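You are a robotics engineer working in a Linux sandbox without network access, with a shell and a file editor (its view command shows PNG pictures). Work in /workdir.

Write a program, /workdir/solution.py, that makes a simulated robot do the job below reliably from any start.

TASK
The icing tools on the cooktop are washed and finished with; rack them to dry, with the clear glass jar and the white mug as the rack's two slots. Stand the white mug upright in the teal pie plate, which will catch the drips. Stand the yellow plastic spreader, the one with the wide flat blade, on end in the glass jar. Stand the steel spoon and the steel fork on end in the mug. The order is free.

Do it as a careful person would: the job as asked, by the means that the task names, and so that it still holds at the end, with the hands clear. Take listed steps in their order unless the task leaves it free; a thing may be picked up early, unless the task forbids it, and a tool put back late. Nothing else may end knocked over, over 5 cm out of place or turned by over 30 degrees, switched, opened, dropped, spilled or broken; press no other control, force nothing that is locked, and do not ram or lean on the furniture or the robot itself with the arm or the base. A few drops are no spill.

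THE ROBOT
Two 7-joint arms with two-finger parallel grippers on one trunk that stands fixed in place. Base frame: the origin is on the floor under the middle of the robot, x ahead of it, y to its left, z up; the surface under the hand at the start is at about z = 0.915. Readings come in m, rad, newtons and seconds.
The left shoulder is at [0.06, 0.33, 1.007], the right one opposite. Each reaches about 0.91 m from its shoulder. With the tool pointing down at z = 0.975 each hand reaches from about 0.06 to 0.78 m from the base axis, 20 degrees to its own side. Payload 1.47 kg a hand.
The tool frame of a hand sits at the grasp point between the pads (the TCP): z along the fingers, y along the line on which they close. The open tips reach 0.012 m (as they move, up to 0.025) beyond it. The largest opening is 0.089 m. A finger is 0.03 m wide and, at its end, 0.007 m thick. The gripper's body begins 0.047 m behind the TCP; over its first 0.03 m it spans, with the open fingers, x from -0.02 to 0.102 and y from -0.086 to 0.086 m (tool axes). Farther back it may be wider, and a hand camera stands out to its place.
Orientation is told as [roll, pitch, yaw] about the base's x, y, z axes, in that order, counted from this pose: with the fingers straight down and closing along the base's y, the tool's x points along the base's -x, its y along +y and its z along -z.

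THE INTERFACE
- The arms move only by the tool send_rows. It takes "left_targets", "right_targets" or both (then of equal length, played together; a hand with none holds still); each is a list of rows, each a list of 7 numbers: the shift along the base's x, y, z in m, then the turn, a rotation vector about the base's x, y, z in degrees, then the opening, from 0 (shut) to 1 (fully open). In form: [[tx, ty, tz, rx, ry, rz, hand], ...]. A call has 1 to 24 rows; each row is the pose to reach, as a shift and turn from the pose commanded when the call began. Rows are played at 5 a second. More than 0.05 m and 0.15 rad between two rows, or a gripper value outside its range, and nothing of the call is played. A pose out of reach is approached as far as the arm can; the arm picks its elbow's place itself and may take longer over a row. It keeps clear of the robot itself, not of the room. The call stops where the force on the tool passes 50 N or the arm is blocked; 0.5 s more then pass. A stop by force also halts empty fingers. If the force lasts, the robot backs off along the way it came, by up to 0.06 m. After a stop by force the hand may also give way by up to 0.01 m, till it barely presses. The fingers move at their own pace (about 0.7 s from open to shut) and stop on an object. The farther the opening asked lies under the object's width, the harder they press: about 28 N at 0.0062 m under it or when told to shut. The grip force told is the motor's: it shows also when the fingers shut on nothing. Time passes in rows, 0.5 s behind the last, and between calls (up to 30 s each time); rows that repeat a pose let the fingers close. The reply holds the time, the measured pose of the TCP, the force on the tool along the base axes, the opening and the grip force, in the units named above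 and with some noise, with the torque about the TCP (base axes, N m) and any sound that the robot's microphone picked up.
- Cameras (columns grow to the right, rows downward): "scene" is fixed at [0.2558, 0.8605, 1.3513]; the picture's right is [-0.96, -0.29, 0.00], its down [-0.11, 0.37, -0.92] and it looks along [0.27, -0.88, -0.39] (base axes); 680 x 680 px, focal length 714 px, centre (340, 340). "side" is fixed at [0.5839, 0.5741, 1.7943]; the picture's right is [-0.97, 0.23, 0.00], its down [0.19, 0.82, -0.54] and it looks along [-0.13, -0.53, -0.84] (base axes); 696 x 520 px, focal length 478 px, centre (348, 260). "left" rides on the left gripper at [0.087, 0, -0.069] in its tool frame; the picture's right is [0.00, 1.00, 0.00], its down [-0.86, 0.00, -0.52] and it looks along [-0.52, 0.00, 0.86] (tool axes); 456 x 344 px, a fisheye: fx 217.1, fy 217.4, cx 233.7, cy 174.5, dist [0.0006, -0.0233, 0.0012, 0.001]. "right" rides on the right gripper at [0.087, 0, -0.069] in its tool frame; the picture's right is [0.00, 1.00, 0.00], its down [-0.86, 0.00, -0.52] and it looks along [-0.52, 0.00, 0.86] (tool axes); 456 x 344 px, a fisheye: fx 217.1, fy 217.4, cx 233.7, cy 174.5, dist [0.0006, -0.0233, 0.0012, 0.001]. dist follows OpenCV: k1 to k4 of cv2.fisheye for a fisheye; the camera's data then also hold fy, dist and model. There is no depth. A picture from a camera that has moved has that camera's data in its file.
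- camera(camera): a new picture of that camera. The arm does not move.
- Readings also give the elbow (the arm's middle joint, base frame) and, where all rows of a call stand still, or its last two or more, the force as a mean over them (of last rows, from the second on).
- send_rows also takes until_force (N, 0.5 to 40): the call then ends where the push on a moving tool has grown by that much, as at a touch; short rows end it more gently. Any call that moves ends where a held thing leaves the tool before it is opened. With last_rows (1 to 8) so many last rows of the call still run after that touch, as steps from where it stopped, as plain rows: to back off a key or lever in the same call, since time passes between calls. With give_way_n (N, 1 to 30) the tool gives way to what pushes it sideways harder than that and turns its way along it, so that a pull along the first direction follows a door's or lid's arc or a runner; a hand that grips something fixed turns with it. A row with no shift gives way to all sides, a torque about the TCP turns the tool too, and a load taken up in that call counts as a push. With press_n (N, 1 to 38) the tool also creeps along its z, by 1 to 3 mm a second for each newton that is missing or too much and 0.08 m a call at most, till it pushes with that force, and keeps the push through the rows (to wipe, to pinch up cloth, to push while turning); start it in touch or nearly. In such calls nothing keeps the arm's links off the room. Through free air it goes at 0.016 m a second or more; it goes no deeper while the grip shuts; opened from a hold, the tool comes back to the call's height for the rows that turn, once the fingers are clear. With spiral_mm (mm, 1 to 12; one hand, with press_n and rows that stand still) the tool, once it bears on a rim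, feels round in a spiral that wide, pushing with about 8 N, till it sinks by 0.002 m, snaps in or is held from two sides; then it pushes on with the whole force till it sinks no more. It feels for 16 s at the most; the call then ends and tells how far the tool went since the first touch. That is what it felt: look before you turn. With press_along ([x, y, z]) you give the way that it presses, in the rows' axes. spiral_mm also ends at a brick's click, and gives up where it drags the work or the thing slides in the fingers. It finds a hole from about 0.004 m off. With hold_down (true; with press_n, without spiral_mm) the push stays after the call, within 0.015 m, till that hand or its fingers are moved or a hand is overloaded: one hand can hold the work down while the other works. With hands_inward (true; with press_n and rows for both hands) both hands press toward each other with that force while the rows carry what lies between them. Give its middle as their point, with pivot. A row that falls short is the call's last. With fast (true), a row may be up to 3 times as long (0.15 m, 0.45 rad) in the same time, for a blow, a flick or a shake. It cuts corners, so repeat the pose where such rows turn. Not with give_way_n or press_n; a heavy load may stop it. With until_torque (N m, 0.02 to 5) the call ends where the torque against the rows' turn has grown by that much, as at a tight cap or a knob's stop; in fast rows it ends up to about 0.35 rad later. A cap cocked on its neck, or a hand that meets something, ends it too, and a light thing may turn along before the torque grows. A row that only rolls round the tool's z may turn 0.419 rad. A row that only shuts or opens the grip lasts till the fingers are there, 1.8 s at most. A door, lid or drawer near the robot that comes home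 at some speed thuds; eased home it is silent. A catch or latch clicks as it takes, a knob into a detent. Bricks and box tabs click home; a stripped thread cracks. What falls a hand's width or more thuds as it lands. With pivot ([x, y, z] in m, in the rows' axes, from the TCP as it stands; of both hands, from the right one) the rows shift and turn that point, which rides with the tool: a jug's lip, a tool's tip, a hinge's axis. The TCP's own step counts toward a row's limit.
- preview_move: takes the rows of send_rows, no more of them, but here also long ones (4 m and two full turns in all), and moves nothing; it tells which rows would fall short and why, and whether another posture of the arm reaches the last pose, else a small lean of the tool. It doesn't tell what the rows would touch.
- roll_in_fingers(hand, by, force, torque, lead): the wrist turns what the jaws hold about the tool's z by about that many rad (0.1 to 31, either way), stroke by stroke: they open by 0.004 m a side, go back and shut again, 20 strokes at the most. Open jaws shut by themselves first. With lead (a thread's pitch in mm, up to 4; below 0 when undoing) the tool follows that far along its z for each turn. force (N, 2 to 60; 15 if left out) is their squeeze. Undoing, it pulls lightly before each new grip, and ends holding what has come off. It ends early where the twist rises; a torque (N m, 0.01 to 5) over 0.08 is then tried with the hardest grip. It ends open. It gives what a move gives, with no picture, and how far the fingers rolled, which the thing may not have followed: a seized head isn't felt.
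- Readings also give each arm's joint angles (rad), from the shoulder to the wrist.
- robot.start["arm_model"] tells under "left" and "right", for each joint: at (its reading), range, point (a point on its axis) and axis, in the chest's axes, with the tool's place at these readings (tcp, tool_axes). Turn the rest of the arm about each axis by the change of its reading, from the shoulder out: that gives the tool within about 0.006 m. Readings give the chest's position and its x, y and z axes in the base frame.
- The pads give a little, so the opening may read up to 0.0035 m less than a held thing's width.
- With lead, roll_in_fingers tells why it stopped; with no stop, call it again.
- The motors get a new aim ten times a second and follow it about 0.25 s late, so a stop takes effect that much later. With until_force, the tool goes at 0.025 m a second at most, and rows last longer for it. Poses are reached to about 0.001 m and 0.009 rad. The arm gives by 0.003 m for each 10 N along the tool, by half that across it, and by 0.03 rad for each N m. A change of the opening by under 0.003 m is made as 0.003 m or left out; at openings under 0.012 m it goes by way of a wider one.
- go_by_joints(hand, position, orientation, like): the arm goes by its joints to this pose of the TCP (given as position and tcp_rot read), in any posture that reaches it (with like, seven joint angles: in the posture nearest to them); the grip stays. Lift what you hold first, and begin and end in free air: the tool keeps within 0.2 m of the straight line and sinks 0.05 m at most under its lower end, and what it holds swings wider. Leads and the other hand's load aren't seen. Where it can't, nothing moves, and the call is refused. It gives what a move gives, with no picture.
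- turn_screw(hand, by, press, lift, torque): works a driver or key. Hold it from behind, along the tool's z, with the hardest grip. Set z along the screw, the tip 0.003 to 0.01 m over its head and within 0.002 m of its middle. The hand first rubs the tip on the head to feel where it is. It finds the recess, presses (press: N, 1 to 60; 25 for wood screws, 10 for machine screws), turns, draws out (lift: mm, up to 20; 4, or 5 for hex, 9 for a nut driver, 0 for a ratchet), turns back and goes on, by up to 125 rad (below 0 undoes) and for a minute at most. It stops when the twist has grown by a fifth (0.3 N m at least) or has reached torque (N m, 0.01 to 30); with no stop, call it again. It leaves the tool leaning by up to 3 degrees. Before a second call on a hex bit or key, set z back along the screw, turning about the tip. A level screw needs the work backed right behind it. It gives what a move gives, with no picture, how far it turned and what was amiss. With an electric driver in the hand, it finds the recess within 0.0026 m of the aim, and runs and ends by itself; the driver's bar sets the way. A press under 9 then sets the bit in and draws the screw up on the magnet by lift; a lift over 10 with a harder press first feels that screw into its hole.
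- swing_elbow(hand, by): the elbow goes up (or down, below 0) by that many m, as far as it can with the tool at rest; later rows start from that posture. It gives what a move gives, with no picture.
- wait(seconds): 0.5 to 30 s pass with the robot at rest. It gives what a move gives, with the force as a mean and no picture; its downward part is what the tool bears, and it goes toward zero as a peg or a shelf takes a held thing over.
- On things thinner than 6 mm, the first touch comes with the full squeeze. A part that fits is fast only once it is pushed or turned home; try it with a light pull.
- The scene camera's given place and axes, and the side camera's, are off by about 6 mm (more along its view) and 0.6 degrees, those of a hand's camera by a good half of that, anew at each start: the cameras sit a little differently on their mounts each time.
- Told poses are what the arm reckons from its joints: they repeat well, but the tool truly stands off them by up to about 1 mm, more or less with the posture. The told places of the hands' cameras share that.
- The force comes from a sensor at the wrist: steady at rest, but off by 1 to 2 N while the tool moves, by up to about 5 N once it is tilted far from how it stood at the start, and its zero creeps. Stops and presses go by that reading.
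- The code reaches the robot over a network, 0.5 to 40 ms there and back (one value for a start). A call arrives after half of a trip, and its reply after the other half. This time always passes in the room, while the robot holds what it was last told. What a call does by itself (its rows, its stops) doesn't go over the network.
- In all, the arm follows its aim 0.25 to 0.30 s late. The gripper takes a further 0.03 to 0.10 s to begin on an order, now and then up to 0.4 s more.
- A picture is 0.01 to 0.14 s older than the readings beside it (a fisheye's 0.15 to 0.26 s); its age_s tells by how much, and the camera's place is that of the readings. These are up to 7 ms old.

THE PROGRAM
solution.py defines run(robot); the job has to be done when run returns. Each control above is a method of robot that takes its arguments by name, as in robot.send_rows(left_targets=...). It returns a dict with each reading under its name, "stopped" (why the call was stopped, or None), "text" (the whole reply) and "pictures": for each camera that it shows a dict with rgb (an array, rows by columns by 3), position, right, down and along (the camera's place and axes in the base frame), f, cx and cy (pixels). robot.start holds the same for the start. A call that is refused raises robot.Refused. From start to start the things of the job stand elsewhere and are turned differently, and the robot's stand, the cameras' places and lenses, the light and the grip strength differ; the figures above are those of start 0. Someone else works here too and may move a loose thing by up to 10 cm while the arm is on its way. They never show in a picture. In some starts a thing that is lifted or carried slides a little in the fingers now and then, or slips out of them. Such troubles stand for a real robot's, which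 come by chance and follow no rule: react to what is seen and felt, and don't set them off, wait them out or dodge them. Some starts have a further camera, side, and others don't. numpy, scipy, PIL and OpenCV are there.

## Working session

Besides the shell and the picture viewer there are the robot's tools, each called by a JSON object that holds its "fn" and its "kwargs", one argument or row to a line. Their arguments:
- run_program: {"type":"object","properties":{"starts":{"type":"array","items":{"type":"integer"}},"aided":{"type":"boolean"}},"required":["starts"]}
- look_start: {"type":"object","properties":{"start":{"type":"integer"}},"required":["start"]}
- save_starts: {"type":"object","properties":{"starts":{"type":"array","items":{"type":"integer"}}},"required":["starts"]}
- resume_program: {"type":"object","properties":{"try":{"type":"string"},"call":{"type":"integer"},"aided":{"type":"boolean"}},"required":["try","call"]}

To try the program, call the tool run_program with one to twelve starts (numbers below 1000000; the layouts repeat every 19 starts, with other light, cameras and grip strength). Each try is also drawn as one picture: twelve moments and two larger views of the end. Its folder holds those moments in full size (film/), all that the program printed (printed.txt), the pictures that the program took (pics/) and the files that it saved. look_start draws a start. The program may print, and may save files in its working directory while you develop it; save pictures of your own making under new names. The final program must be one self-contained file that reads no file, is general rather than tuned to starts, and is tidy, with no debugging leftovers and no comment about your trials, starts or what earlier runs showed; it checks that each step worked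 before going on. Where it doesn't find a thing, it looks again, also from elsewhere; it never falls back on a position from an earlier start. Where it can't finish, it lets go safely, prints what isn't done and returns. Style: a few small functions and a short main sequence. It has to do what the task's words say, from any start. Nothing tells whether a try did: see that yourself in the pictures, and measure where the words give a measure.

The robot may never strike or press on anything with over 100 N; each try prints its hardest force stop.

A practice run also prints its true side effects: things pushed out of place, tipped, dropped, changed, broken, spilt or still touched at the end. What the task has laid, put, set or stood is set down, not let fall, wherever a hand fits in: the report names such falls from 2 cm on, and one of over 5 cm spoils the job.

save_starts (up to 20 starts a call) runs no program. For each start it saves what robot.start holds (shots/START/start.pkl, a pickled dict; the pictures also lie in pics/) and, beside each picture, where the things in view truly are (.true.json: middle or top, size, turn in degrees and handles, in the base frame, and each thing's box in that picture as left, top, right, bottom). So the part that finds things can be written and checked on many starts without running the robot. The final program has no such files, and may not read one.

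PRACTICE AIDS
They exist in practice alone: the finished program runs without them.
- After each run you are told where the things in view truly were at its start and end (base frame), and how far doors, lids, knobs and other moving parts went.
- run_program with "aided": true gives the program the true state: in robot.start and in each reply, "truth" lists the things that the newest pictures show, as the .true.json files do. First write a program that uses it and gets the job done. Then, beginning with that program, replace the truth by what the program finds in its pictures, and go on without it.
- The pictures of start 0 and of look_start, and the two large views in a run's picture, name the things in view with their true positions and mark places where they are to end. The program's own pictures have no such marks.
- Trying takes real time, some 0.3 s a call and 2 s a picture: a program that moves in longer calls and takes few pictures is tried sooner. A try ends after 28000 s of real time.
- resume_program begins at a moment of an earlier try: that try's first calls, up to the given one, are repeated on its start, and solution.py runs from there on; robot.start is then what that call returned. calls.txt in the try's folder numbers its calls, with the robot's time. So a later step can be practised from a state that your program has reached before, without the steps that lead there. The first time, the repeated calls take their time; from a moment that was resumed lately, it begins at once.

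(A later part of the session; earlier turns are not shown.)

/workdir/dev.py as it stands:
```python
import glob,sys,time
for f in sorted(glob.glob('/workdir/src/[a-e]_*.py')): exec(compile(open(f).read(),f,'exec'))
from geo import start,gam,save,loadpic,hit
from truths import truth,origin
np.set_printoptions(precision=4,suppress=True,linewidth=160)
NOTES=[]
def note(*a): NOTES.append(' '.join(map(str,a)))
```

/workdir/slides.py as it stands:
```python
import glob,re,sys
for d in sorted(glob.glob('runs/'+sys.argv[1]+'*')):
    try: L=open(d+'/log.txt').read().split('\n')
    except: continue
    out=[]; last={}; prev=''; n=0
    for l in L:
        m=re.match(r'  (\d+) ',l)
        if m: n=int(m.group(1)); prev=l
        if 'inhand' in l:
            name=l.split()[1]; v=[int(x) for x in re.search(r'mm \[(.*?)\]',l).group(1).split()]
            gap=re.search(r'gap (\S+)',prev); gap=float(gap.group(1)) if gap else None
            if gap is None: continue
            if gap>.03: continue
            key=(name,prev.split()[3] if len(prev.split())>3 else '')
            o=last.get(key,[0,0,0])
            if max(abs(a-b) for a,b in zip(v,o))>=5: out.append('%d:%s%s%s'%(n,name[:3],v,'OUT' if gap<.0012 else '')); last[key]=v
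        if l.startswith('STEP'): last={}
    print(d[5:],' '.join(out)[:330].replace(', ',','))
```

{"fn": "run_program", "kwargs": {
  "starts": [20,21,22,26,27,29,31,32],
  "aided": true
}}

```text
start 20: the program ran to its end; ended at 289 s after 158 calls; force stops 0; side effects: none; picture: runs/013_start20/film.png
truly, at the start (base frame, m): mug middle [0.677, -0.301, 0.962], turned 173.0 degrees; pie plate middle [0.489, -0.006, 0.93], turned -169.0 degrees; plastic spreader middle [0.62, 0.163, 0.923], turned 6.0 degrees; cream jar top [0.5, -0.155, 0.919], turned -90.0 degrees; spoon middle [0.861, 0.253, 0.924], turned -7.0 degrees; mug range top [0.695, -0.303, 0.922], turned 173.0 degrees; fork middle [0.642, 0.353, 0.926], turned 152.0 degrees; glass jar middle [0.5, -0.155, 0.982], turned -90.0 degrees; silver mixer whisk middle [0.715, -0.1, 1.076], turned to -0.0 degrees (shut 0.0, open 360.0); mixing bowl middle [0.715, -0.1, 1.026], turned -90.0 degrees; silver mixer head middle [0.78, -0.1, 1.258], turned to -0.0 degrees (shut 0.0, open 50.0)
truly, at the end (base frame, m): mug middle [0.475, -0.002, 0.966], turned 155.0 degrees; pie plate middle [0.489, -0.006, 0.93], turned -169.0 degrees; plastic spreader middle [0.499, -0.157, 1.009], turned -6.0 degrees; cream jar top [0.5, -0.155, 0.919], turned -90.0 degrees; spoon middle [0.483, -0.038, 1.004], turned 69.0 degrees; mug range top [0.492, -0.01, 0.926], turned 155.0 degrees; fork middle [0.473, -0.029, 1.007], turned 44.0 degrees; glass jar middle [0.5, -0.155, 0.982], turned -90.0 degrees; silver mixer whisk middle [0.715, -0.1, 1.076], turned to -0.0 degrees (shut 0.0, open 360.0); silver mixer head middle [0.78, -0.1, 1.258], turned to -0.0 degrees (shut 0.0, open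 50.0); mixing bowl middle [0.715, -0.1, 1.026], turned -90.0 degrees
truly, parts that move: silver mixer whisk turns from 0 (shut) to 360 (open) degrees: -0 at the start, -0 to -0 on the way, -0 at the end; silver mixer head turns from 0 (shut) to 50 (open) degrees: -0 at the start, -0 to -0 on the way, -0 at the end; silver mixer speed dial turns from 0 (shut) to 120 (open) degrees: 0 at the start, 0 to 0 on the way, 0 at the end; front left burner knob turns from 0 (shut) to 270 (open) degrees: 0 at the start, 0 to 0 on the way, 0 at the end; back left burner knob turns from 0 (shut) to 270 (open) degrees: 0 at the start, 0 to 0 on the way, 0 at the end; back right burner knob turns from 0 (shut) to 270 (open) degrees: 0 at the start, 0 to 0 on the way, 0 at the end; front right burner knob turns from 0 (shut) to 270 (open) degrees: 0 at the start, 0 to 0 on the way, 0 at the end; oven dial turns from 0 (shut) to 280 (open) degrees: 0 at the start, 0 to 0 on the way, 0 at the end
With the mug: the mug is not between the fingers.

start 21: the program ran to its end; ended at 268 s after 168 calls; force stops 0; side effects: none; picture: runs/013_start21/film.png
truly, at the start (base frame, m): mug middle [0.578, -0.247, 0.962], turned 135.0 degrees; pie plate middle [0.56, 0.105, 0.93], turned -90.0 degrees; plastic spreader middle [0.84, 0.33, 0.923], turned -138.0 degrees; cream jar top [0.553, -0.058, 0.919], turned 146.0 degrees; spoon middle [0.766, 0.096, 0.924], turned 180.0 degrees; mug range top [0.591, -0.26, 0.922], turned 135.0 degrees; fork middle [0.628, 0.35, 0.926], turned 33.0 degrees; glass jar middle [0.553, -0.058, 0.982], turned 146.0 degrees; silver mixer whisk middle [0.765, -0.05, 1.076], turned to -0.0 degrees (shut 0.0, open 360.0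); mixing bowl middle [0.765, -0.05, 1.026], turned -90.0 degrees
truly, at the end (base frame, m): mug middle [0.555, 0.096, 0.966], turned -127.0 degrees; pie plate middle [0.56, 0.105, 0.93], turned -90.0 degrees; plastic spreader middle [0.553, -0.058, 1.009], turned 165.0 degrees; cream jar top [0.553, -0.06, 0.919], turned 146.0 degrees; spoon middle [0.589, 0.094, 1.004], turned 140.0 degrees; mug range top [0.565, 0.11, 0.926], turned -127.0 degrees; fork middle [0.581, 0.089, 1.007], turned 124.0 degrees; glass jar middle [0.553, -0.06, 0.982], turned 146.0 degrees; silver mixer whisk middle [0.765, -0.05, 1.076], turned to -0.0 degrees (shut 0.0, open 360.0); mixing bowl middle [0.765, -0.05, 1.026], turned -90.0 degrees; silver mixer head middle [0.83, -0.05, 1.258], turned to -0.0 degrees (shut 0.0, open 50.0)
truly, parts that move: silver mixer whisk turns from 0 (shut) to 360 (open) degrees: -0 at the start, -0 to -0 on the way, -0 at the end; silver mixer head turns from 0 (shut) to 50 (open) degrees: -0 at the start, -0 to -0 on the way, -0 at the end; silver mixer speed dial turns from 0 (shut) to 120 (open) degrees: 0 at the start, 0 to 0 on the way, 0 at the end; back left burner knob turns from 0 (shut) to 270 (open) degrees: 0 at the start, 0 to 0 on the way, 0 at the end; front left burner knob turns from 0 (shut) to 270 (open) degrees: 0 at the start, 0 to 0 on the way, 0 at the end; oven dial turns from 0 (shut) to 280 (open) degrees: 0 at the start, 0 to 0 on the way, 0 at the end; back right burner knob turns from 0 (shut) to 270 (open) degrees: 0 at the start, 0 to 0 on the way, 0 at the end; front right burner knob turns from 0 (shut) to 270 (open) degrees: 0 at the start, 0 to 0 on the way, 0 at the end

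start 22: the program ran to its end; ended at 297 s after 184 calls; force stops 0; side effects: none; picture: runs/013_start22/film.png
truly, at the start (base frame, m): mug middle [0.46, -0.358, 0.962], turned -179.0 degrees; pie plate middle [0.36, 0.005, 0.93], turned -90.0 degrees; plastic spreader middle [0.6, 0.201, 0.923], turned 71.0 degrees; cream jar top [0.386, -0.182, 0.919], turned 152.0 degrees; spoon middle [0.752, 0.111, 0.924], turned 94.0 degrees; mug range top [0.478, -0.358, 0.922], turned -179.0 degrees; fork middle [0.426, 0.239, 0.926], turned 26.0 degrees; glass jar middle [0.386, -0.182, 0.982], turned 152.0 degrees; silver mixer whisk middle [0.565, -0.15, 1.076], turned to -0.0 degrees (shut 0.0, open 360.0); mixing bowl middle [0.565, -0.15, 1.026], turned -90.0 degrees; silver mixer head middle [0.63, -0.15, 1.258], turned to -0.0 degrees (shut 0.0, open 50.0); silver mixer speed dial middle [0.67, -0.075, 1.26], turned to 0.0 degrees (shut 0.0, open 120.0); stand mixer middle [0.62, -0.15, 1.052], turned -90.0 degrees
truly, at the end (base frame, m): mug middle [0.351, -0.012, 0.966], turned -121.0 degrees; pie plate middle [0.36, 0.005, 0.93], turned -90.0 degrees; plastic spreader middle [0.386, -0.18, 1.009], turned -27.0 degrees; cream jar top [0.386, -0.182, 0.919], turned 153.0 degrees; spoon middle [0.38, -0.001, 1.01], turned 138.0 degrees; mug range top [0.36, 0.003, 0.926], turned -121.0 degrees; fork middle [0.384, -0.009, 1.007], turned 153.0 degrees; glass jar middle [0.386, -0.182, 0.982], turned 153.0 degrees; silver mixer whisk middle [0.565, -0.15, 1.076], turned to -0.0 degrees (shut 0.0, open 360.0); mixing bowl middle [0.565, -0.15, 1.026], turned -90.0 degrees; silver mixer head middle [0.63, -0.15, 1.258], turned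 to -0.0 degrees (shut 0.0, open 50.0); silver mixer speed dial middle [0.67, -0.075, 1.26], turned to 0.0 degrees (shut 0.0, open 120.0); stand mixer middle [0.62, -0.15, 1.052], turned -90.0 degrees
truly, parts that move: silver mixer whisk turns from 0 (shut) to 360 (open) degrees: -0 at the start, -0 to -0 on the way, -0 at the end; silver mixer head turns from 0 (shut) to 50 (open) degrees: -0 at the start, -0 to -0 on the way, -0 at the end; silver mixer speed dial turns from 0 (shut) to 120 (open) degrees: 0 at the start, 0 to 0 on the way, 0 at the end; front left burner knob turns from 0 (shut) to 270 (open) degrees: 0 at the start, 0 to 0 on the way, 0 at the end; back left burner knob turns from 0 (shut) to 270 (open) degrees: 0 at the start, 0 to 0 on the way, 0 at the end; front right burner knob turns from 0 (shut) to 270 (open) degrees: 0 at the start, 0 to 0 on the way, 0 at the end; back right burner knob turns from 0 (shut) to 270 (open) degrees: 0 at the start, 0 to 0 on the way, 0 at the end; oven door turns from 0 (shut) to 88 (open) degrees: -0 at the start, -0 to -0 on the way, -0 at the end
With the spreader: the spreader is not between the fingers.
With the spoon: the spoon slipped out.

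start 26: the program ran to its end; ended at 201 s after 123 calls; force stops 0; side effects: none; picture: runs/013_start26/film.png
truly, at the start (base frame, m): mug middle [0.451, -0.333, 0.962], turned 66.0 degrees; pie plate middle [0.46, 0.005, 0.93], turned -90.0 degrees; plastic spreader middle [0.68, 0.16, 0.923], turned -93.0 degrees; cream jar top [0.437, -0.167, 0.919], turned 138.0 degrees; spoon middle [0.842, 0.136, 0.924], turned 53.0 degrees; mug range top [0.444, -0.349, 0.922], turned 66.0 degrees; fork middle [0.526, 0.342, 0.926], turned 4.0 degrees; glass jar middle [0.437, -0.167, 0.982], turned 138.0 degrees; silver mixer whisk middle [0.665, -0.15, 1.076], turned to -0.0 degrees (shut 0.0, open 360.0); mixing bowl middle [0.665, -0.15, 1.026], turned -90.0 degrees; silver mixer head middle [0.73, -0.15, 1.258], turned to -0.0 degrees (shut 0.0, open 50.0); silver mixer speed dial middle [0.77, -0.075, 1.26], turned to 0.0 degrees (shut 0.0, open 120.0)
truly, at the end (base frame, m): mug middle [0.474, 0.017, 0.966], turned 33.0 degrees; pie plate middle [0.46, 0.005, 0.93], turned -90.0 degrees; plastic spreader middle [0.438, -0.166, 1.009], turned -85.0 degrees; cream jar top [0.438, -0.167, 0.919], turned 138.0 degrees; spoon middle [0.471, -0.007, 1.02], turned 127.0 degrees; mug range top [0.459, 0.007, 0.926], turned 33.0 degrees; fork middle [0.464, -0.019, 1.007], turned 101.0 degrees; glass jar middle [0.438, -0.167, 0.982], turned 138.0 degrees; silver mixer whisk middle [0.665, -0.15, 1.076], turned to -0.0 degrees (shut 0.0, open 360.0); mixing bowl middle [0.665, -0.15, 1.026], turned -90.0 degrees; silver mixer head middle [0.73, -0.15, 1.258], turned to -0.0 degrees (shut 0.0, open 50.0)
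truly, parts that move: silver mixer whisk turns from 0 (shut) to 360 (open) degrees: -0 at the start, -0 to -0 on the way, -0 at the end; silver mixer head turns from 0 (shut) to 50 (open) degrees: -0 at the start, -0 to -0 on the way, -0 at the end; silver mixer speed dial turns from 0 (shut) to 120 (open) degrees: 0 at the start, 0 to 0 on the way, 0 at the end; front left burner knob turns from 0 (shut) to 270 (open) degrees: 0 at the start, 0 to 0 on the way, 0 at the end; back left burner knob turns from 0 (shut) to 270 (open) degrees: 0 at the start, 0 to 0 on the way, 0 at the end; back right burner knob turns from 0 (shut) to 270 (open) degrees: 0 at the start, 0 to 0 on the way, 0 at the end; oven dial turns from 0 (shut) to 280 (open) degrees: 0 at the start, 0 to 0 on the way, 0 at the end; oven door turns from 0 (shut) to 88 (open) degrees: -0 at the start, -0 to -0 on the way, -0 at the end

start 27: the program ran to its end; ended at 222 s after 146 calls; force stops 0; side effects: none; picture: runs/013_start27/film.png
truly, at the start (base frame, m): mug middle [0.431, -0.347, 0.962], turned 116.0 degrees; pie plate middle [0.46, 0.005, 0.93], turned -90.0 degrees; plastic spreader middle [0.5, 0.17, 0.923], turned 0.0 degrees; cream jar top [0.432, -0.181, 0.919], turned 18.0 degrees; spoon middle [0.704, 0.06, 0.924], turned -125.0 degrees; mug range top [0.439, -0.363, 0.922], turned 116.0 degrees; fork middle [0.575, 0.284, 0.926], turned -6.0 degrees; glass jar middle [0.432, -0.181, 0.982], turned 18.0 degrees; silver mixer whisk middle [0.665, -0.15, 1.076], turned to -0.0 degrees (shut 0.0, open 360.0); mixing bowl middle [0.665, -0.15, 1.026], turned -90.0 degrees; silver mixer head middle [0.73, -0.15, 1.258], turned to -0.0 degrees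 (shut 0.0, open 50.0); silver mixer speed dial middle [0.77, -0.075, 1.26], turned to 0.0 degrees (shut 0.0, open 120.0)
truly, at the end (base frame, m): mug middle [0.455, 0.022, 0.966], turned 97.0 degrees; pie plate middle [0.46, 0.005, 0.93], turned -90.0 degrees; plastic spreader middle [0.433, -0.183, 1.009], turned 151.0 degrees; cream jar top [0.432, -0.181, 0.919], turned 19.0 degrees; spoon middle [0.482, 0.013, 1.008], turned 171.0 degrees; mug range top [0.457, 0.004, 0.926], turned 97.0 degrees; fork middle [0.483, -0.001, 1.007], turned 169.0 degrees; glass jar middle [0.432, -0.181, 0.982], turned 19.0 degrees; silver mixer whisk middle [0.665, -0.15, 1.076], turned to -0.0 degrees (shut 0.0, open 360.0); mixing bowl middle [0.665, -0.15, 1.026], turned -90.0 degrees; silver mixer head middle [0.73, -0.15, 1.258], turned to -0.0 degrees (shut 0.0, open 50.0); silver mixer speed dial middle [0.77, -0.075, 1.26], turned to 0.0 degrees (shut 0.0, open 120.0)
truly, parts that move: silver mixer whisk turns from 0 (shut) to 360 (open) degrees: -0 at the start, -0 to -0 on the way, -0 at the end; silver mixer head turns from 0 (shut) to 50 (open) degrees: -0 at the start, -0 to -0 on the way, -0 at the end; silver mixer speed dial turns from 0 (shut) to 120 (open) degrees: 0 at the start, 0 to 0 on the way, 0 at the end; front left burner knob turns from 0 (shut) to 270 (open) degrees: 0 at the start, 0 to 0 on the way, 0 at the end; oven dial turns from 0 (shut) to 280 (open) degrees: 0 at the start, 0 to 0 on the way, 0 at the end; back left burner knob turns from 0 (shut) to 270 (open) degrees: 0 at the start, 0 to 0 on the way, 0 at the end; back right burner knob turns from 0 (shut) to 270 (open) degrees: 0 at the start, 0 to 0 on the way, 0 at the end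; front right burner knob turns from 0 (shut) to 270 (open) degrees: 0 at the start, 0 to 0 on the way, 0 at the end
With the spoon: the spoon slipped out.

start 29: the program ran to its end; ended at 208 s after 126 calls; force stops 0; side effects: none; picture: runs/013_start29/film.png
truly, at the start (base frame, m): mug middle [0.66, -0.344, 0.962], turned 57.0 degrees; pie plate middle [0.46, 0.005, 0.93], turned -90.0 degrees; plastic spreader middle [0.5, 0.17, 0.923], turned 0.0 degrees; cream jar top [0.487, -0.281, 0.919], turned 45.0 degrees; spoon middle [0.768, 0.144, 0.924], turned -63.0 degrees; mug range top [0.65, -0.359, 0.922], turned 57.0 degrees; fork middle [0.567, 0.286, 0.926], turned 162.0 degrees; glass jar middle [0.487, -0.281, 0.982], turned 45.0 degrees; silver mixer whisk middle [0.665, -0.15, 1.076], turned to -0.0 degrees (shut 0.0, open 360.0); silver mixer head middle [0.73, -0.15, 1.258], turned to -0.0 degrees (shut 0.0, open 50.0); mixing bowl middle [0.665, -0.15, 1.026], turned -90.0 degrees
truly, at the end (base frame, m): mug middle [0.447, 0.014, 0.966], turned 144.0 degrees; pie plate middle [0.46, 0.005, 0.93], turned -90.0 degrees; plastic spreader middle [0.486, -0.281, 1.009], turned 73.0 degrees; cream jar top [0.487, -0.279, 0.919], turned 43.0 degrees; spoon middle [0.434, -0.005, 1.004], turned 27.0 degrees; mug range top [0.462, 0.004, 0.926], turned 144.0 degrees; fork middle [0.443, -0.015, 1.007], turned 48.0 degrees; glass jar middle [0.487, -0.279, 0.982], turned 43.0 degrees; silver mixer whisk middle [0.665, -0.15, 1.076], turned to -0.0 degrees (shut 0.0, open 360.0); mixing bowl middle [0.665, -0.15, 1.026], turned -90.0 degrees; silver mixer head middle [0.73, -0.15, 1.258], turned to -0.0 degrees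 (shut 0.0, open 50.0); silver mixer speed dial middle [0.77, -0.075, 1.26], turned to 0.0 degrees (shut 0.0, open 120.0); stand mixer middle [0.72, -0.15, 1.052], turned -90.0 degrees
truly, parts that move: silver mixer whisk turns from 0 (shut) to 360 (open) degrees: -0 at the start, -0 to -0 on the way, -0 at the end; silver mixer head turns from 0 (shut) to 50 (open) degrees: -0 at the start, -0 to -0 on the way, -0 at the end; silver mixer speed dial turns from 0 (shut) to 120 (open) degrees: 0 at the start, 0 to 0 on the way, 0 at the end; front left burner knob turns from 0 (shut) to 270 (open) degrees: 0 at the start, 0 to 0 on the way, 0 at the end; back left burner knob turns from 0 (shut) to 270 (open) degrees: 0 at the start, 0 to 0 on the way, 0 at the end; oven dial turns from 0 (shut) to 280 (open) degrees: 0 at the start, 0 to 0 on the way, 0 at the end; back right burner knob turns from 0 (shut) to 270 (open) degrees: 0 at the start, 0 to 0 on the way, 0 at the end; front right burner knob turns from 0 (shut) to 270 (open) degrees: 0 at the start, 0 to 0 on the way, 0 at the end

start 31: the program ran to its end; ended at 248 s after 158 calls; force stops 0; side effects: none; picture: runs/013_start31/film.png
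truly, at the start (base frame, m): mug middle [0.471, -0.349, 0.962], turned 150.0 degrees; pie plate middle [0.46, 0.005, 0.93], turned -90.0 degrees; plastic spreader middle [0.5, 0.17, 0.923], turned 0.0 degrees; cream jar top [0.453, -0.161, 0.919], turned 112.0 degrees; spoon middle [0.703, 0.209, 0.924], turned 122.0 degrees; mug range top [0.487, -0.358, 0.922], turned 150.0 degrees; fork middle [0.476, 0.335, 0.926], turned 176.0 degrees; glass jar middle [0.453, -0.161, 0.982], turned 112.0 degrees; silver mixer whisk middle [0.665, -0.15, 1.076], turned to -0.0 degrees (shut 0.0, open 360.0); mixing bowl middle [0.665, -0.15, 1.026], turned -90.0 degrees; silver mixer head middle [0.73, -0.15, 1.258], turned to -0.0 degrees (shut 0.0, open 50.0); silver mixer speed dial middle [0.77, -0.075, 1.26], turned to 0.0 degrees (shut 0.0, open 120.0)
truly, at the end (base frame, m): mug middle [0.444, 0.0, 0.966], turned -165.0 degrees; pie plate middle [0.46, 0.005, 0.93], turned -90.0 degrees; plastic spreader middle [0.454, -0.16, 1.009], turned -4.0 degrees; cream jar top [0.454, -0.159, 0.919], turned 114.0 degrees; spoon middle [0.453, -0.022, 1.004], turned 66.0 degrees; mug range top [0.462, 0.004, 0.926], turned -165.0 degrees; fork middle [0.446, -0.017, 1.007], turned 53.0 degrees; glass jar middle [0.454, -0.159, 0.982], turned 114.0 degrees; silver mixer whisk middle [0.665, -0.15, 1.076], turned to -0.0 degrees (shut 0.0, open 360.0); mixing bowl middle [0.665, -0.15, 1.026], turned -90.0 degrees; silver mixer head middle [0.73, -0.15, 1.258], turned to -0.0 degrees (shut 0.0, open 50.0); silver mixer speed dial middle [0.77, -0.075, 1.26], turned to 0.0 degrees (shut 0.0, open 120.0); stand mixer middle [0.72, -0.15, 1.052], turned -90.0 degrees
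truly, parts that move: silver mixer whisk turns from 0 (shut) to 360 (open) degrees: -0 at the start, -0 to -0 on the way, -0 at the end; silver mixer head turns from 0 (shut) to 50 (open) degrees: -0 at the start, -0 to -0 on the way, -0 at the end; silver mixer speed dial turns from 0 (shut) to 120 (open) degrees: 0 at the start, 0 to 0 on the way, 0 at the end; front left burner knob turns from 0 (shut) to 270 (open) degrees: 0 at the start, 0 to 0 on the way, 0 at the end; back left burner knob turns from 0 (shut) to 270 (open) degrees: 0 at the start, 0 to 0 on the way, 0 at the end; oven dial turns from 0 (shut) to 280 (open) degrees: 0 at the start, 0 to 0 on the way, 0 at the end; back right burner knob turns from 0 (shut) to 270 (open) degrees: 0 at the start, 0 to 0 on the way, 0 at the end; front right burner knob turns from 0 (shut) to 270 (open) degrees: 0 at the start, 0 to 0 on the way, 0 at the end
With the mug: the mug is not between the fingers.
With the fork: the fork slipped out.

start 32: the program ran to its end; ended at 321 s after 184 calls; force stops 0; side effects: none; picture: runs/013_start32/film.png
truly, at the start (base frame, m): mug middle [0.552, -0.332, 0.962], turned -177.0 degrees; pie plate middle [0.46, 0.005, 0.93], turned -90.0 degrees; plastic spreader middle [0.55, 0.191, 0.923], turned -5.0 degrees; cream jar top [0.499, -0.165, 0.919], turned 106.0 degrees; spoon middle [0.819, 0.107, 0.924], turned -115.0 degrees; mug range top [0.57, -0.331, 0.922], turned -177.0 degrees; fork middle [0.481, 0.304, 0.926], turned 170.0 degrees; glass jar middle [0.499, -0.165, 0.982], turned 106.0 degrees; silver mixer whisk middle [0.665, -0.15, 1.076], turned to -0.0 degrees (shut 0.0, open 360.0); silver mixer head middle [0.73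, -0.15, 1.258], turned to -0.0 degrees (shut 0.0, open 50.0); mixing bowl middle [0.665, -0.15, 1.026], turned -90.0 degrees; silver mixer speed dial middle [0.77, -0.075, 1.26], turned to 0.0 degrees (shut 0.0, open 120.0)
truly, at the end (base frame, m): mug middle [0.447, -0.008, 0.966], turned -144.0 degrees; pie plate middle [0.46, 0.005, 0.93], turned -90.0 degrees; plastic spreader middle [0.501, -0.165, 1.009], turned 66.0 degrees; cream jar top [0.499, -0.163, 0.919], turned 107.0 degrees; spoon middle [0.437, 0.002, 1.007], turned 13.0 degrees; mug range top [0.462, 0.002, 0.926], turned -144.0 degrees; fork middle [0.44, -0.013, 1.007], turned 34.0 degrees; glass jar middle [0.499, -0.163, 0.982], turned 107.0 degrees; silver mixer whisk middle [0.665, -0.15, 1.076], turned to -0.0 degrees (shut 0.0, open 360.0); mixing bowl middle [0.665, -0.15, 1.026], turned -90.0 degrees; silver mixer head middle [0.73, -0.15, 1.258], turned to -0.0 degrees (shut 0.0, open 50.0); silver mixer speed dial middle [0.77, -0.075, 1.26], turned to 0.0 degrees (shut 0.0, open 120.0); stand mixer middle [0.72, -0.15, 1.052], turned -90.0 degrees
truly, parts that move: silver mixer whisk turns from 0 (shut) to 360 (open) degrees: -0 at the start, -0 to -0 on the way, -0 at the end; silver mixer head turns from 0 (shut) to 50 (open) degrees: -0 at the start, -0 to -0 on the way, -0 at the end; silver mixer speed dial turns from 0 (shut) to 120 (open) degrees: 0 at the start, 0 to 0 on the way, 0 at the end; oven dial turns from 0 (shut) to 280 (open) degrees: 0 at the start, 0 to 0 on the way, 0 at the end; back left burner knob turns from 0 (shut) to 270 (open) degrees: 0 at the start, 0 to 0 on the way, 0 at the end; front left burner knob turns from 0 (shut) to 270 (open) degrees: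 0 at the start, 0 to 0 on the way, 0 at the end; back right burner knob turns from 0 (shut) to 270 (open) degrees: 0 at the start, 0 to 0 on the way, 0 at the end; front right burner knob turns from 0 (shut) to 270 (open) degrees: 0 at the start, 0 to 0 on the way, 0 at the end
With the fork: the fork slipped out.
With the fork: the fork is not to be found.
```

```bash
cd /workdir && cat lg.py | head -20; grep -E "leant|blocked|PRINT|ERR|dq|REFUSED|MOVED" runs/013*/log.txt | cut -c1-220; python3 slides.py 013 | head -30
```

```text
import sys,re,glob
# python3 lg.py RUNDIR [from [to]] : compact log
d=glob.glob('runs/*'+sys.argv[1])[-1]; a=int(sys.argv[2]) if len(sys.argv)>2 else 0; b=int(sys.argv[3]) if len(sys.argv)>3 else 9999
n=0; last=None
for l in open(d+'/log.txt'):
    l=l.rstrip(); m=re.match(r'  (\d+) ',l)
    if m: n=int(m.group(1))
    if not a<=n<=b: continue
    if 'inhand' in l:
        k=re.search(r'mm (\[.*?\])',l).group(1); v=[int(x) for x in k[1:-1].split()]
        if last and max(abs(x-y) for x,y in zip(v,last))<2: continue
        last=v; print(l[5:]); continue
    if ' pic ' in l or (' go ' in l and 'dq' not in l and len(l)<85): continue
    if 'line' in l and len(sys.argv)<=2 and 'stopped' not in l and '[\'' not in l: continue
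    if l.startswith(('hover','meeting')) and len(sys.argv)<=2: continue
    print(re.sub(r'stopped in row \d+ \(\w+ hand\): |; the commanded pose.*','',l)[:170])
runs/013_start20/log.txt:      MOVED mug [0.677, -0.301, 0.962] -> [0.742, -0.287, 0.962] yaw 173.0 173.0 tilt 0 [0.915, 1.01]
runs/013_start20/log.txt:PRINT With the mug: the mug is not between the fingers.
runs/013_start20/log.txt:  64 [153.5] go r [ 0.469 -0.035  1.098] F [0.4, 0.0, -3.0] gap 0.0099 dq 0.17  
runs/013_start20/log.txt:      MOVED fork [0.473, -0.029, 1.02] -> [0.473, -0.029, 1.007] yaw 46.0 43.0 tilt 60 [0.917, 1.097]
runs/013_start20/log.txt:      MOVED spoon [0.492, -0.012, 1.018] -> [0.483, -0.038, 1.004] yaw 69.0 69.0 tilt 53 [0.923, 1.086]
runs/013_start21/log.txt:      ERR plate [ 5. -2.  0.]
runs/013_start21/log.txt:      ERR mug [ 6. -1. -6.]
runs/013_start21/log.txt:      MOVED fork [0.58, 0.088, 1.019] -> [0.582, 0.089, 1.007] yaw 127.0 125.0 tilt 60 [0.917, 1.097]
runs/013_start21/log.txt:      MOVED spoon [0.766, 0.096, 0.924] -> [0.768, 0.104, 0.929] yaw 180.0 159.0 tilt 91 [0.901, 0.958]
runs/013_start21/log.txt:      MOVED spoon [0.572, 0.341, 0.929] -> [0.568, 0.343, 0.924] yaw 70.0 84.0 tilt 17 [0.909, 0.939]
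runs/013_start21/log.txt:      ERR spoon [ -3.  -7. -24.]
runs/013_start21/log.txt:      MOVED spoon [0.565, 0.105, 1.023] -> [0.589, 0.094, 1.004] yaw 144.0 140.0 tilt 53 [0.922, 1.086]
runs/013_start22/log.txt:  6 [10.2] go r [ 0.391 -0.347  1.19 ] F [-0.1, 0.1, 0.0] gap 0.0887 dq 0.17  
runs/013_start22/log.txt:      MOVED plastic spreader [0.6, 0.201, 0.923] -> [0.538, 0.245, 0.923] yaw 71.0 69.0 tilt 0 [0.915, 0.931]
runs/013_start22/log.txt:PRINT With the spreader: the spreader is not between the fingers.
runs/013_start22/log.txt:      MOVED fork [0.385, -0.009, 1.022] -> [0.384, -0.008, 1.007] yaw 153.0 152.0 tilt 61 [0.917, 1.097]
runs/013_start22/log.txt:      MOVED spoon [0.752, 0.111, 0.924] -> [0.743, 0.109, 0.929] yaw 94.0 114.0 tilt 88 [0.901, 0.958]
runs/013_start22/log.txt:PRINT With the spoon: the spoon slipped out.
runs/013_start22/log.txt:      MOVED spoon [0.789, 0.133, 0.924] -> [0.794, 0.135, 0.929] yaw 102.0 112.0 tilt 57 [0.904, 0.953]
runs/013_start22/log.txt:      MOVED spoon [0.619, 0.12, 0.935] -> [0.621, 0.121, 0.924] yaw 72.0 63.0 tilt 14 [0.91, 0.938]
runs/013_start22/log.txt:      ERR spoon [-4.  6. 17.]
runs/013_start22/log.txt:      MOVED spoon [0.366, 0.005, 1.031] -> [0.38, -0.001, 1.01] yaw 130.0 138.0 tilt 114 [0.919, 1.1]
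runs/013_start26/log.txt:      ERR spreader [-7.  1. -0.]
runs/013_start26/log.txt:  50 [97.1] go l [0.564 0.032 1.106] F [0.0, -0.2, -1.1] gap 0.026 dq 0.14  
runs/013_start26/log.txt:      MOVED fork [0.472, -0.021, 1.019] -> [0.471, -0.023, 1.007] yaw 109.0 105.0 tilt 60 [0.917, 1.097]
runs/013_start26/log.txt:      MOVED spoon [0.842, 0.136, 0.924] -> [0.843, 0.135, 0.929] yaw 53.0 48.0 tilt 91 [0.901, 0.958]
runs/013_start26/log.txt:      MOVED mug [0.478, 0.013, 0.966] -> [0.474, 0.017, 0.966] yaw 37.0 33.0 tilt 0 [0.919, 1.014]
runs/013_start26/log.txt:      MOVED fork [0.471, -0.023, 1.007] -> [0.464, -0.019, 1.007] yaw 105.0 101.0 tilt 60 [0.916, 1.097]
runs/013_start26/log.txt:      MOVED spoon [0.461, 0.002, 1.027] -> [0.471, -0.007, 1.02] yaw 138.0 127.0 tilt 105 [0.927, 1.112]
runs/013_start27/log.txt:      MOVED fork [0.488, 0.001, 1.019] -> [0.491, -0.001, 1.007] yaw 172.0 171.0 tilt 60 [0.917, 1.097]
runs/013_start27/log.txt:      MOVED spoon [0.704, 0.06, 0.924] -> [0.709, 0.057, 0.929] yaw -125.0 -104.0 tilt 88 [0.901, 0.958]
runs/013_start27/log.txt:PRINT With the spoon: the spoon slipped out.
runs/013_start27/log.txt:      MOVED spoon [0.692, 0.073, 0.924] -> [0.693, 0.073, 0.929] yaw -109.0 -104.0 tilt 88 [0.901, 0.957]
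runs/013_start27/log.txt:      MOVED mug [0.462, 0.02, 0.966] -> [0.455, 0.022, 0.966] yaw 99.0 97.0 tilt 0 [0.919, 1.014]
runs/013_start27/log.txt:      MOVED fork [0.491, -0.001, 1.007] -> [0.483, -0.001, 1.006] yaw 171.0 168.0 tilt 60 [0.916, 1.097]
runs/013_start27/log.txt:      MOVED spoon [0.465, 0.008, 1.025] -> [0.482, 0.013, 1.008] yaw 154.0 171.0 tilt 122 [0.922, 1.095]
runs/013_start29/log.txt:      MOVED fork [0.445, -0.014, 1.019] -> [0.443, -0.015, 1.007] yaw 50.0 48.0 tilt 60 [0.917, 1.097]
runs/013_start29/log.txt:      MOVED spoon [0.461, 0.002, 1.018] -> [0.434, -0.005, 1.004] yaw 37.0 27.0 tilt 53 [0.922, 1.086]
runs/013_start31/log.txt:      MOVED mug [0.471, -0.349, 0.962] -> [0.526, -0.307, 0.962] yaw 150.0 150.0 tilt 0 [0.915, 1.01]
runs/013_start31/log.txt:PRINT With the mug: the mug is not between the fingers.
runs/013_start31/log.txt:  103 [177.1] go l [0.535 0.332 1.027] F [-1.5, 0.6, 1.8] gap 0.0 dq 1.46 stopped (left hand): the held thing left the tool; the commanded pose is now the measured one ['stopped (left hand): the 
runs/013_start31/log.txt:PRINT With the fork: the fork slipped out.
runs/013_start31/log.txt:  110 [188.2] go l [0.53  0.305 1.112] F [0.1, -0.1, 0.5] gap 0.0301 dq 0.13  
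runs/013_start31/log.txt:      MOVED fork [0.446, -0.021, 1.021] -> [0.446, -0.017, 1.007] yaw 61.0 53.0 tilt 61 [0.917, 1.097]
runs/013_start31/log.txt:      MOVED spoon [0.459, 0.002, 1.017] -> [0.453, -0.022, 1.004] yaw 58.0 66.0 tilt 55 [0.92, 1.089]
runs/013_start32/log.txt:  25 [58.0] go r [ 0.465 -0.034  1.1  ] F [0.0, 0.1, -2.9] gap 0.0076 dq 0.13  
runs/013_start32/log.txt:  74 [136.9] go l [0.51  0.146 1.105] F [-0.3, -0.2, -0.1] gap 0.06 dq 0.13  
runs/013_start32/log.txt:PRINT With the fork: the fork slipped out.
runs/013_start32/log.txt:      MOVED fork [0.44, -0.014, 1.021] -> [0.44, -0.013, 1.006] yaw 36.0 34.0 tilt 60 [0.916, 1.096]
runs/013_start32/log.txt:  125 [208.4] go r [ 0.447 -0.27   1.155] F [-0.4, 0.1, 0.1] gap 0.03 dq 0.13  
runs/013_start32/log.txt:PRINT With the fork: the fork is not to be found.
runs/013_start32/log.txt:      MOVED spoon [0.819, 0.107, 0.924] -> [0.832, 0.105, 0.929] yaw -115.0 -78.0 tilt 87 [0.901, 0.958]
runs/013_start32/log.txt:REFUSED it found no way there; nothing moved {'hand': 'left', 'position': [0.5978238257616082, 0.06858714059441409, 1.1365717885307485], 'orientation': [0.4168328166772315, -0.28247257948827964, 
runs/013_start32/log.txt:      MOVED spoon [0.461, -0.002, 1.028] -> [0.437, 0.002, 1.007] yaw 1.0 13.0 tilt 127 [0.924, 1.09]
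013_start20 
013_start21 85:spr[5,-1,0] 91:spr[-1,1,-1]
013_start22 124:spo[0,-3,-5] 125:spo[-2,-55,89]OUT 142:spo[6,-5,-6] 162:spo[-1,4,1]
013_start26 105:spo[3,-3,-5]
013_start27 109:spo[-25,24,68]OUT 126:spo[1,4,-5]
013_start29 
013_start31 77:spr[-1,1,7] 83:spr[0,1,2] 102:for[-37,-1,39] 103:for[-69,-2,55]OUT
013_start32 83:for[-44,-3,69]OUT 156:spo[3,3,-5]
```

```bash
cd /workdir && awk '/STEP fork/{p=1} p' runs/013_start32/log.txt | grep -v inhand | cut -c1-150 | head -130
```

```text
STEP fork
hover right clear 0.102 cost -4.75 total -4.38 [ 0.36 -0.84 -0.11  2.14 -0.14  1.4   0.47] 1
  72 [130.7] go r [ 0.363 -0.292  1.216] F [-0.5, 0.1, 0.1] gap 0.03   
hover left clear 0.051 cost 0.13 total 1.66 [ 0.48  0.56 -0.6   1.17  0.18  2.    2.89] 1
  73 [134.1] go l [0.416 0.028 1.192] F [-0.1, -0.1, -0.2] gap 0.06   
  74 [136.9] go l [0.51  0.146 1.105] F [-0.3, -0.2, -0.1] gap 0.06 dq 0.13  
  75 [139.7] go l [0.537 0.294 1.027] F [0.2, -0.1, -0.2] gap 0.06   
  76 [141.1] line l [0.537 0.292 1.027] F [0.1, -0.4, -0.2] gap 0.04   
  77 pic left confirm fork
follow fork 0.36 [ 0.002 -0.     0.   ]
  78 [142.0] line l [0.539 0.293 1.027] F [0.2, -0.3, -0.1] gap 0.04   
  79 [146.1] line l [0.509 0.297 0.945] F [-0.1, -0.1, -0.1] gap 0.04   
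  80 pic left confirm fork
follow fork 0.32 [-0.001  0.     0.   ]
  81 [147.7] line l [0.509 0.298 0.945] F [-0.2, -0.1, -0.1] gap 0.0088   
  82 [148.7] line l [0.509 0.298 0.965] F [0.1, -0.2, -0.7] gap 0.0088   
  83 [150.3] line l [0.539 0.293 1.027] F [-0.1, -0.2, 0.0] gap 0.0  stopped in row 4 (left hand): the held thing left the tool; the commanded pose is
PRINT With the fork: the fork slipped out.
  84 [151.8] line l [0.539 0.293 1.027] F [0.0, -0.1, -0.3] gap 0.03   
  85 [152.6] line l [0.539 0.293 1.027] F [0.1, -0.1, -0.3] gap 0.03   
  86 [153.4] line r [ 0.363 -0.292  1.216] F [-0.7, 0.1, -0.1] gap 0.03   
STEP fork
hover left clear 0.031 cost -5.00 total -4.26 [ 0.69  0.4  -0.49  1.14 -0.17  1.9   0.96] 1
  87 [156.7] go l [0.55  0.237 1.117] F [-0.2, 0.0, -0.2] gap 0.03   
  88 pic left search fork
hover left clear 0.053 cost -4.93 total -4.44 [ 0.53  0.15 -0.62  1.4   0.16  1.7   1.85] 1
  89 [158.8] go l [0.544 0.317 1.134] F [0.0, 0.5, -0.7] gap 0.03   
  90 pic left search fork
find fork 2 0.42 [0.514 0.294 0.915]
hover left clear 0.051 cost 0.13 total 0.89 [ 0.49  0.85 -0.91  0.82  0.47  2.18  2.81] 1
  91 [163.4] go l [0.572 0.286 1.027] F [0.0, -0.2, -0.3] gap 0.03   
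  92 [164.8] line l [0.572 0.286 1.027] F [-0.2, -0.1, -0.2] gap 0.04   
  93 pic left confirm fork
follow fork 0.36 [ 0.001 -0.001  0.   ]
  94 [165.7] line l [0.572 0.285 1.027] F [-0.2, -0.3, 0.4] gap 0.04   
  95 [169.7] line l [0.542 0.29  0.946] F [0.0, -0.2, 0.1] gap 0.04   
  96 pic left confirm fork
follow fork 0.31 [0.001 0.    0.   ]
  97 [171.4] line l [0.543 0.289 0.945] F [0.0, -0.1, 0.2] gap 0.0088   
  98 [172.4] line l [0.542 0.29  0.965] F [-0.1, -0.2, -0.5] gap 0.0088   
  99 [173.8] line l [0.572 0.285 1.028] F [-0.1, -0.2, -0.6] gap 0.0088   
hover left clear 0.044 cost 0.00 total 0.35 [ 0.56  0.55 -0.42  0.91  0.98  2.18  1.17] 2
  100 [177.5] go l [0.472 0.044 1.182] F [-0.2, -0.3, -0.8] gap 0.0088   
  101 [178.6] go l [0.461 0.    1.171] F [-0.1, 0.0, -0.9] gap 0.0088   
  102 pic left confirm mug
  103 pic right confirm mug
follow mug 0.17 [-0.001  0.     0.   ]
  104 [179.6] line l [4.600e-01 1.000e-03 1.172e+00] F [-0.1, -0.4, -0.4] gap 0.0088   
  105 [185.3] line l [ 0.451 -0.006  1.052] F [0.0, -0.3, -0.8] gap 0.0088  stopped in row 7 (left hand): TOUCH; the commanded pose now lies on the  
lower fork True 0.001
  106 pic left confirm mug
  107 pic right confirm mug
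follow mug 0.11 [-0.001 -0.002  0.   ]
  108 [186.8] line l [ 0.451 -0.006  1.052] F [0.1, -0.2, -0.3] gap 0.0248   
      MOVED fork [0.44, -0.014, 1.021] -> [0.44, -0.013, 1.006] yaw 36.0 34.0 tilt 60 [0.916, 1.096]
  109 [188.6] line l [0.493 0.025 1.139] F [-0.1, -0.2, -0.2] gap 0.0248   
  110 pic left search mug
  111 pic right search mug
standing fork 0.15
hover left clear 0.045 cost -4.80 total -4.02 [ 0.89 -0.04 -0.29  1.56  0.18  1.48 -0.93] 1
  112 [192.0] go l [0.442 0.02  1.166] F [-0.1, -0.1, -0.4] gap 0.0248   
  113 pic left racked fork
standing fork 0.07
hover right clear 0.090 cost -2.04 total -1.71 [ 0.15 -0.6  -0.1   1.9   0.63  1.49 -0.94] 1
  114 [194.7] go r [ 0.381 -0.18   1.295] F [-0.5, -0.2, 0.0] gap 0.03   
  115 pic right racked fork
standing fork -0.08
hover left clear 0.032 cost -4.74 total -3.96 [ 0.71 -0.63 -0.24  2.46  0.58  0.75 -1.69] 1
  116 [196.3] go l [0.424 0.04  1.152] F [-0.4, 0.0, -0.1] gap 0.0248   
  117 [197.6] go l [0.406 0.081 1.115] F [-0.3, -0.2, -0.4] gap 0.0248   
  118 pic left racked fork
standing fork 0.04
hover right clear 0.047 cost -3.21 total -2.92 [ 0.08 -0.13 -0.17  1.75  0.75  1.72 -1.52] 1
  119 [199.4] go r [ 0.464 -0.194  1.176] F [-0.2, -0.1, 0.1] gap 0.03   
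  120 pic right racked fork
standing fork -0.22
STEP fork
hover left clear 0.074 cost -4.22 total -3.75 [ 0.6  -0.56  0.06  2.18  0.06  1.04 -1.6 ] 1
  121 [201.3] go l [0.381 0.065 1.16 ] F [-0.2, 0.1, -0.3] gap 0.0248   
  122 pic left search fork
hover left clear 0.061 cost -4.88 total -4.21 [ 0.42 -0.13  0.03  1.81  0.27  1.12 -0.91] 1
  123 [203.3] go l [0.504 0.057 1.14 ] F [0.0, 0.1, -0.7] gap 0.0248   
  124 pic left search fork
find fork 2 0.04 [0.814 0.091 0.915]
find fork 2 0.03 [0.82  0.108 0.915]
find fork 2 0.02 [ 0.623 -0.348  0.915]
hover right clear 0.058 cost -5.00 total -4.42 [ 0.33  0.24 -0.5   1.31  0.07  1.52  0.94] 2
  125 [208.4] go r [ 0.447 -0.27   1.155] F [-0.4, 0.1, 0.1] gap 0.03 dq 0.13  
  126 [211.2] go r [ 0.609 -0.385  1.138] F [-0.7, 0.2, 0.0] gap 0.03   
  127 pic right search fork
find fork 3 0.04 [0.814 0.091 0.915]
find fork 3 0.03 [0.82  0.108 0.915]
find fork 3 0.02 [0.812 0.078 0.915]
find fork 3 0.01 [0.835 0.144 0.915]
find fork 3 0.01 [0.864 0.117 0.915]
hover left clear 0.035 cost -3.77 total -3.44 [ 0.34 -0.03 -0.05  1.76  0.62  1.4   0.56] 1
  128 [216.9] go l [0.48  0.063 1.12 ] F [-0.3, -0.3, -0.3] gap 0.0248   
  129 pic left search fork
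find fork 4 0.04 [0.814 0.091 0.915]
find fork 4 0.03 [0.82  0.108 0.915]
find fork 4 0.02 [0.812 0.078 0.915]
find fork 4 0.01 [0.835 0.144 0.915]
find fork 4 0.01 [0.864 0.117 0.915]
hover left clear 0.041 cost -4.11 total -3.41 [ 0.39  0.54  0.08  1.01 -0.27  1.14 -1.3 ] 1
  130 [223.3] go l [0.722 0.062 1.127] F [-0.1, -0.3, -0.3] gap 0.0248   
  131 pic left search fork
find fork 5 0.16 [0.819 0.101 0.915]
find fork 5 0.11 [0.818 0.098 0.915]
find fork 5 0.07 [0.827 0.12  0.915]
find fork 5 -0.07 [0.844 0.089 0.915]
find fork 5 -0.08 [0.833 0.079 0.915]
find fork 5 -0.08 [ 0.4   -0.338  0.915]
find fork 5 -0.10 [ 0.432 -0.26   0.915]
find fork 5 -0.13 [ 0.443 -0.202  0.915]
hover right clear 0.049 cost -4.85 total -4.57 [ 0.33  0.24 -0.43  1.2   0.2   1.93  1.91] 1
  132 [229.0] go r [ 0.527 -0.306  1.154] F [-0.4, -0.1, -0.1] gap 0.03   
  133 pic right search fork
find fork 6 0.16 [0.819 0.101 0.915]
find fork 6 0.11 [0.818 0.098 0.915]
find fork 6 0.07 [0.827 0.12  0.915]
find fork 6 -0.01 [0.837 0.152 0.915]
find fork 6 -0.07 [0.844 0.089 0.915]
find fork 6 -0.08 [0.833 0.079 0.915]
find fork 6 -0.09 [0.866 0.114 0.915]
find fork 6 -0.17 [ 0.459 -0.155  0.915]
hover left clear 0.056 cost -5.00 total -4.01 [ 0.18  0.34 -0.18  1.25  0.43  1.06  0.86] 1
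  134 [236.6] go l [0.734 0.242 1.169] F [-0.3, -0.2, -0.2] gap 0.0248   
  135 pic left search fork
find fork 7 0.23 [0.819 0.099 0.915]
find fork 7 0.22 [0.819 0.101 0.915]
```

```bash
cd /workdir && cat sheet.py ov.py; ls runs/013_start32/pics | sed -n 25,45p; tail -40 runs/013_start32/log.txt | grep -v inhand | cut -c1-140; grep -h "^standing" runs/013*/log.txt | sort | awk '{a[$2]=a[$2]" "$3} END{for(k in a) print k, a[k]}'
```

```text
import sys,glob
from geo import *
def sheet(files,cols=4,size=(456,344),g=.7,out='viz/o.jpg'):
    ims=[]
    for f in files:
        im=cv2.imread(f)[:,:,::-1]; k=min(size[0]/im.shape[1],size[1]/im.shape[0]); im=cv2.resize(gam(im,g),None,fx=k,fy=k,interpolation=cv2.INTER_AREA if k<1 else cv2.INTER_CUBIC)[:size[1],:size[0]]
        im=np.pad(im,((0,size[1]-im.shape[0]),(0,size[0]-im.shape[1]),(0,0))); cv2.putText(im,f.split('/')[1][:12]+' '+f.split('/')[-1][:-4],(3,14),0,.5,(255,60,60),1); ims.append(im)
    while len(ims)%cols: ims.append(0*ims[0])
    save(out,np.vstack([np.hstack(ims[i:i+cols]) for i in range(0,len(ims),cols)]))
if __name__=='__main__':
    d=glob.glob('runs/'+sys.argv[1]+'*')[0]; fs=sorted(glob.glob(d+'/pics/*.png'))
    sheet([fs[int(i)] for i in sys.argv[2:]])
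from dev import *
from data import *
from geo import gam,save
import sys
def overlay(s,names,size=1):
    v=cview(s); room=troom(s); im=gam(v.picture['rgb'],.7).copy(); txt=''
    for n in names:
        if n not in room.poses: continue
        T=room.poses[n]; sh=room.without([n,'top','jar','plate','spoon','fork']); pts=T.carry(OUTLINES[n][:,:3])
        for p,w in zip(v.pixels(pts),v.shows(pts,sh)): cv2.circle(im,tuple(p.round().astype(int).tolist()),0,(0,255,0) if w>.5 else (255,0,0),-1)
        txt+=' %s %.2f'%(n,judge([v],n,T,sh)(Pose(T.pos[None],T.rot[None]))[0])
    cv2.putText(im,'%s %d%s%s'%(s['run'][4:],s['n'],s['camera'][0],txt),(3,14),0,.5,(255,60,60),1); return im
def grid_save(ims,cols=3):
    while len(ims)%cols: ims.append(0*ims[0])
    save('viz/o.jpg',np.vstack([np.hstack(ims[i:i+cols]) for i in range(0,len(ims),cols)]))
if __name__=='__main__':
    ims=[]
    for a in sys.argv[2:]:
        d,ns=a.split(':'); S={s['n']:s for s in shots(d)}
        ims+=[overlay(S[int(n)],sys.argv[1].split(',')) for n in ns.split(',')]
    grid_save(ims)
034_left.json
034_left.png
038_right.json
038_right.png
039_left.json
039_left.png
042_right.json
042_right.png
043_left.json
043_left.png
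050_left.json
050_left.png
053_left.json
053_left.png
064_left.json
064_left.png
065_right.json
065_right.png
078_right.json
078_right.png
079_left.json
  165 [303.7] line l [0.469 0.009 1.062] F [-0.9, -0.6, 0.2] gap 0.0027  stopped in row 7 (left hand): TOUCH; the commanded pose now lies on
lower spoon True 0.009
  166 pic left confirm mug
  167 pic right confirm mug
follow mug 0.29 [ 0.001 -0.     0.   ]
  168 [305.5] line l [0.469 0.009 1.062] F [-0.2, -0.4, 0.0] gap 0.0248   
      MOVED spoon [0.461, -0.002, 1.028] -> [0.437, 0.002, 1.007] yaw 1.0 13.0 tilt 127 [0.924, 1.09]
  169 [307.2] line l [0.501 0.03  1.161] F [-0.3, -0.7, 0.2] gap 0.0248   
  170 pic left search mug
  171 pic right search mug
standing spoon 0.14
hover left clear 0.018 cost -5.00 total -3.97 [ 0.71 -0.26  0.16  1.98 -0.06  1.12  0.09] 2
  172 [309.6] go l [ 0.421 -0.028  1.174] F [-0.2, -0.2, 0.1] gap 0.0248   
  173 [310.8] go l [ 0.322 -0.056  1.16 ] F [-0.2, -0.2, -0.1] gap 0.0248   
  174 [312.2] go l [ 0.369 -0.027  1.116] F [0.0, -0.4, -0.1] gap 0.0248   
  175 pic left racked spoon
standing spoon 0.29
hover left clear 0.128 cost -5.00 total -4.61 [ 0.43 -0.84 -0.35  2.32  0.56  1.16 -0.86] 1
  176 [314.6] go l [0.384 0.215 1.208] F [0.0, -0.4, -0.4] gap 0.0248   
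  177 pic left racked spoon
  178 pic right racked spoon
follow plate 0.07 [ 0.001 -0.003  0.   ]
follow mug 0.23 [-0.001  0.001  0.   ]
standing spreader 0.25
standing fork 0.10
hover left clear 0.024 cost -4.85 total -4.38 [ 0.6  -0.51  0.04  2.32  0.41  0.69 -0.56] 1
  179 [316.9] go l [0.408 0.02  1.133] F [-0.1, 0.0, -0.3] gap 0.0248   
  180 pic left racked fork
standing fork 0.10
hover right clear 0.039 cost -2.31 total -2.07 [-0.01 -0.28 -0.14  2.06  1.    1.43 -1.36] 1
  181 [318.8] go r [ 0.485 -0.199  1.166] F [-0.4, -0.1, -0.1] gap 0.03   
  182 pic right racked fork
standing fork 0.06
hover left clear 0.043 cost -4.05 total -3.89 [ 0.5  -0.67 -0.16  2.44  0.61  0.92 -1.13] 1
  183 [320.6] go l [0.398 0.117 1.12 ] F [0.0, -0.1, 0.1] gap 0.0248   
  184 pic left racked fork
standing fork 0.27
standing spoon 0.26
spreader  0.22 0.25 0.25 0.26 0.26 0.29 0.30 0.30 0.40 0.43 0.45 0.46 0.48 0.49 0.51 0.51
spoon  0.13 0.14 0.21 0.22 0.22 0.25 0.26 0.28 0.29 0.30 0.31 0.33 0.37 0.41 0.42 0.43 0.58 0.63
fork  -0.08 -0.22 0.04 0.06 0.07 0.07 0.10 0.10 0.13 0.13 0.15 0.15 0.19 0.20 0.21 0.21 0.22 0.25 0.27 0.37 0.39 0.40 0.45 0.48 0.55 0.60
```

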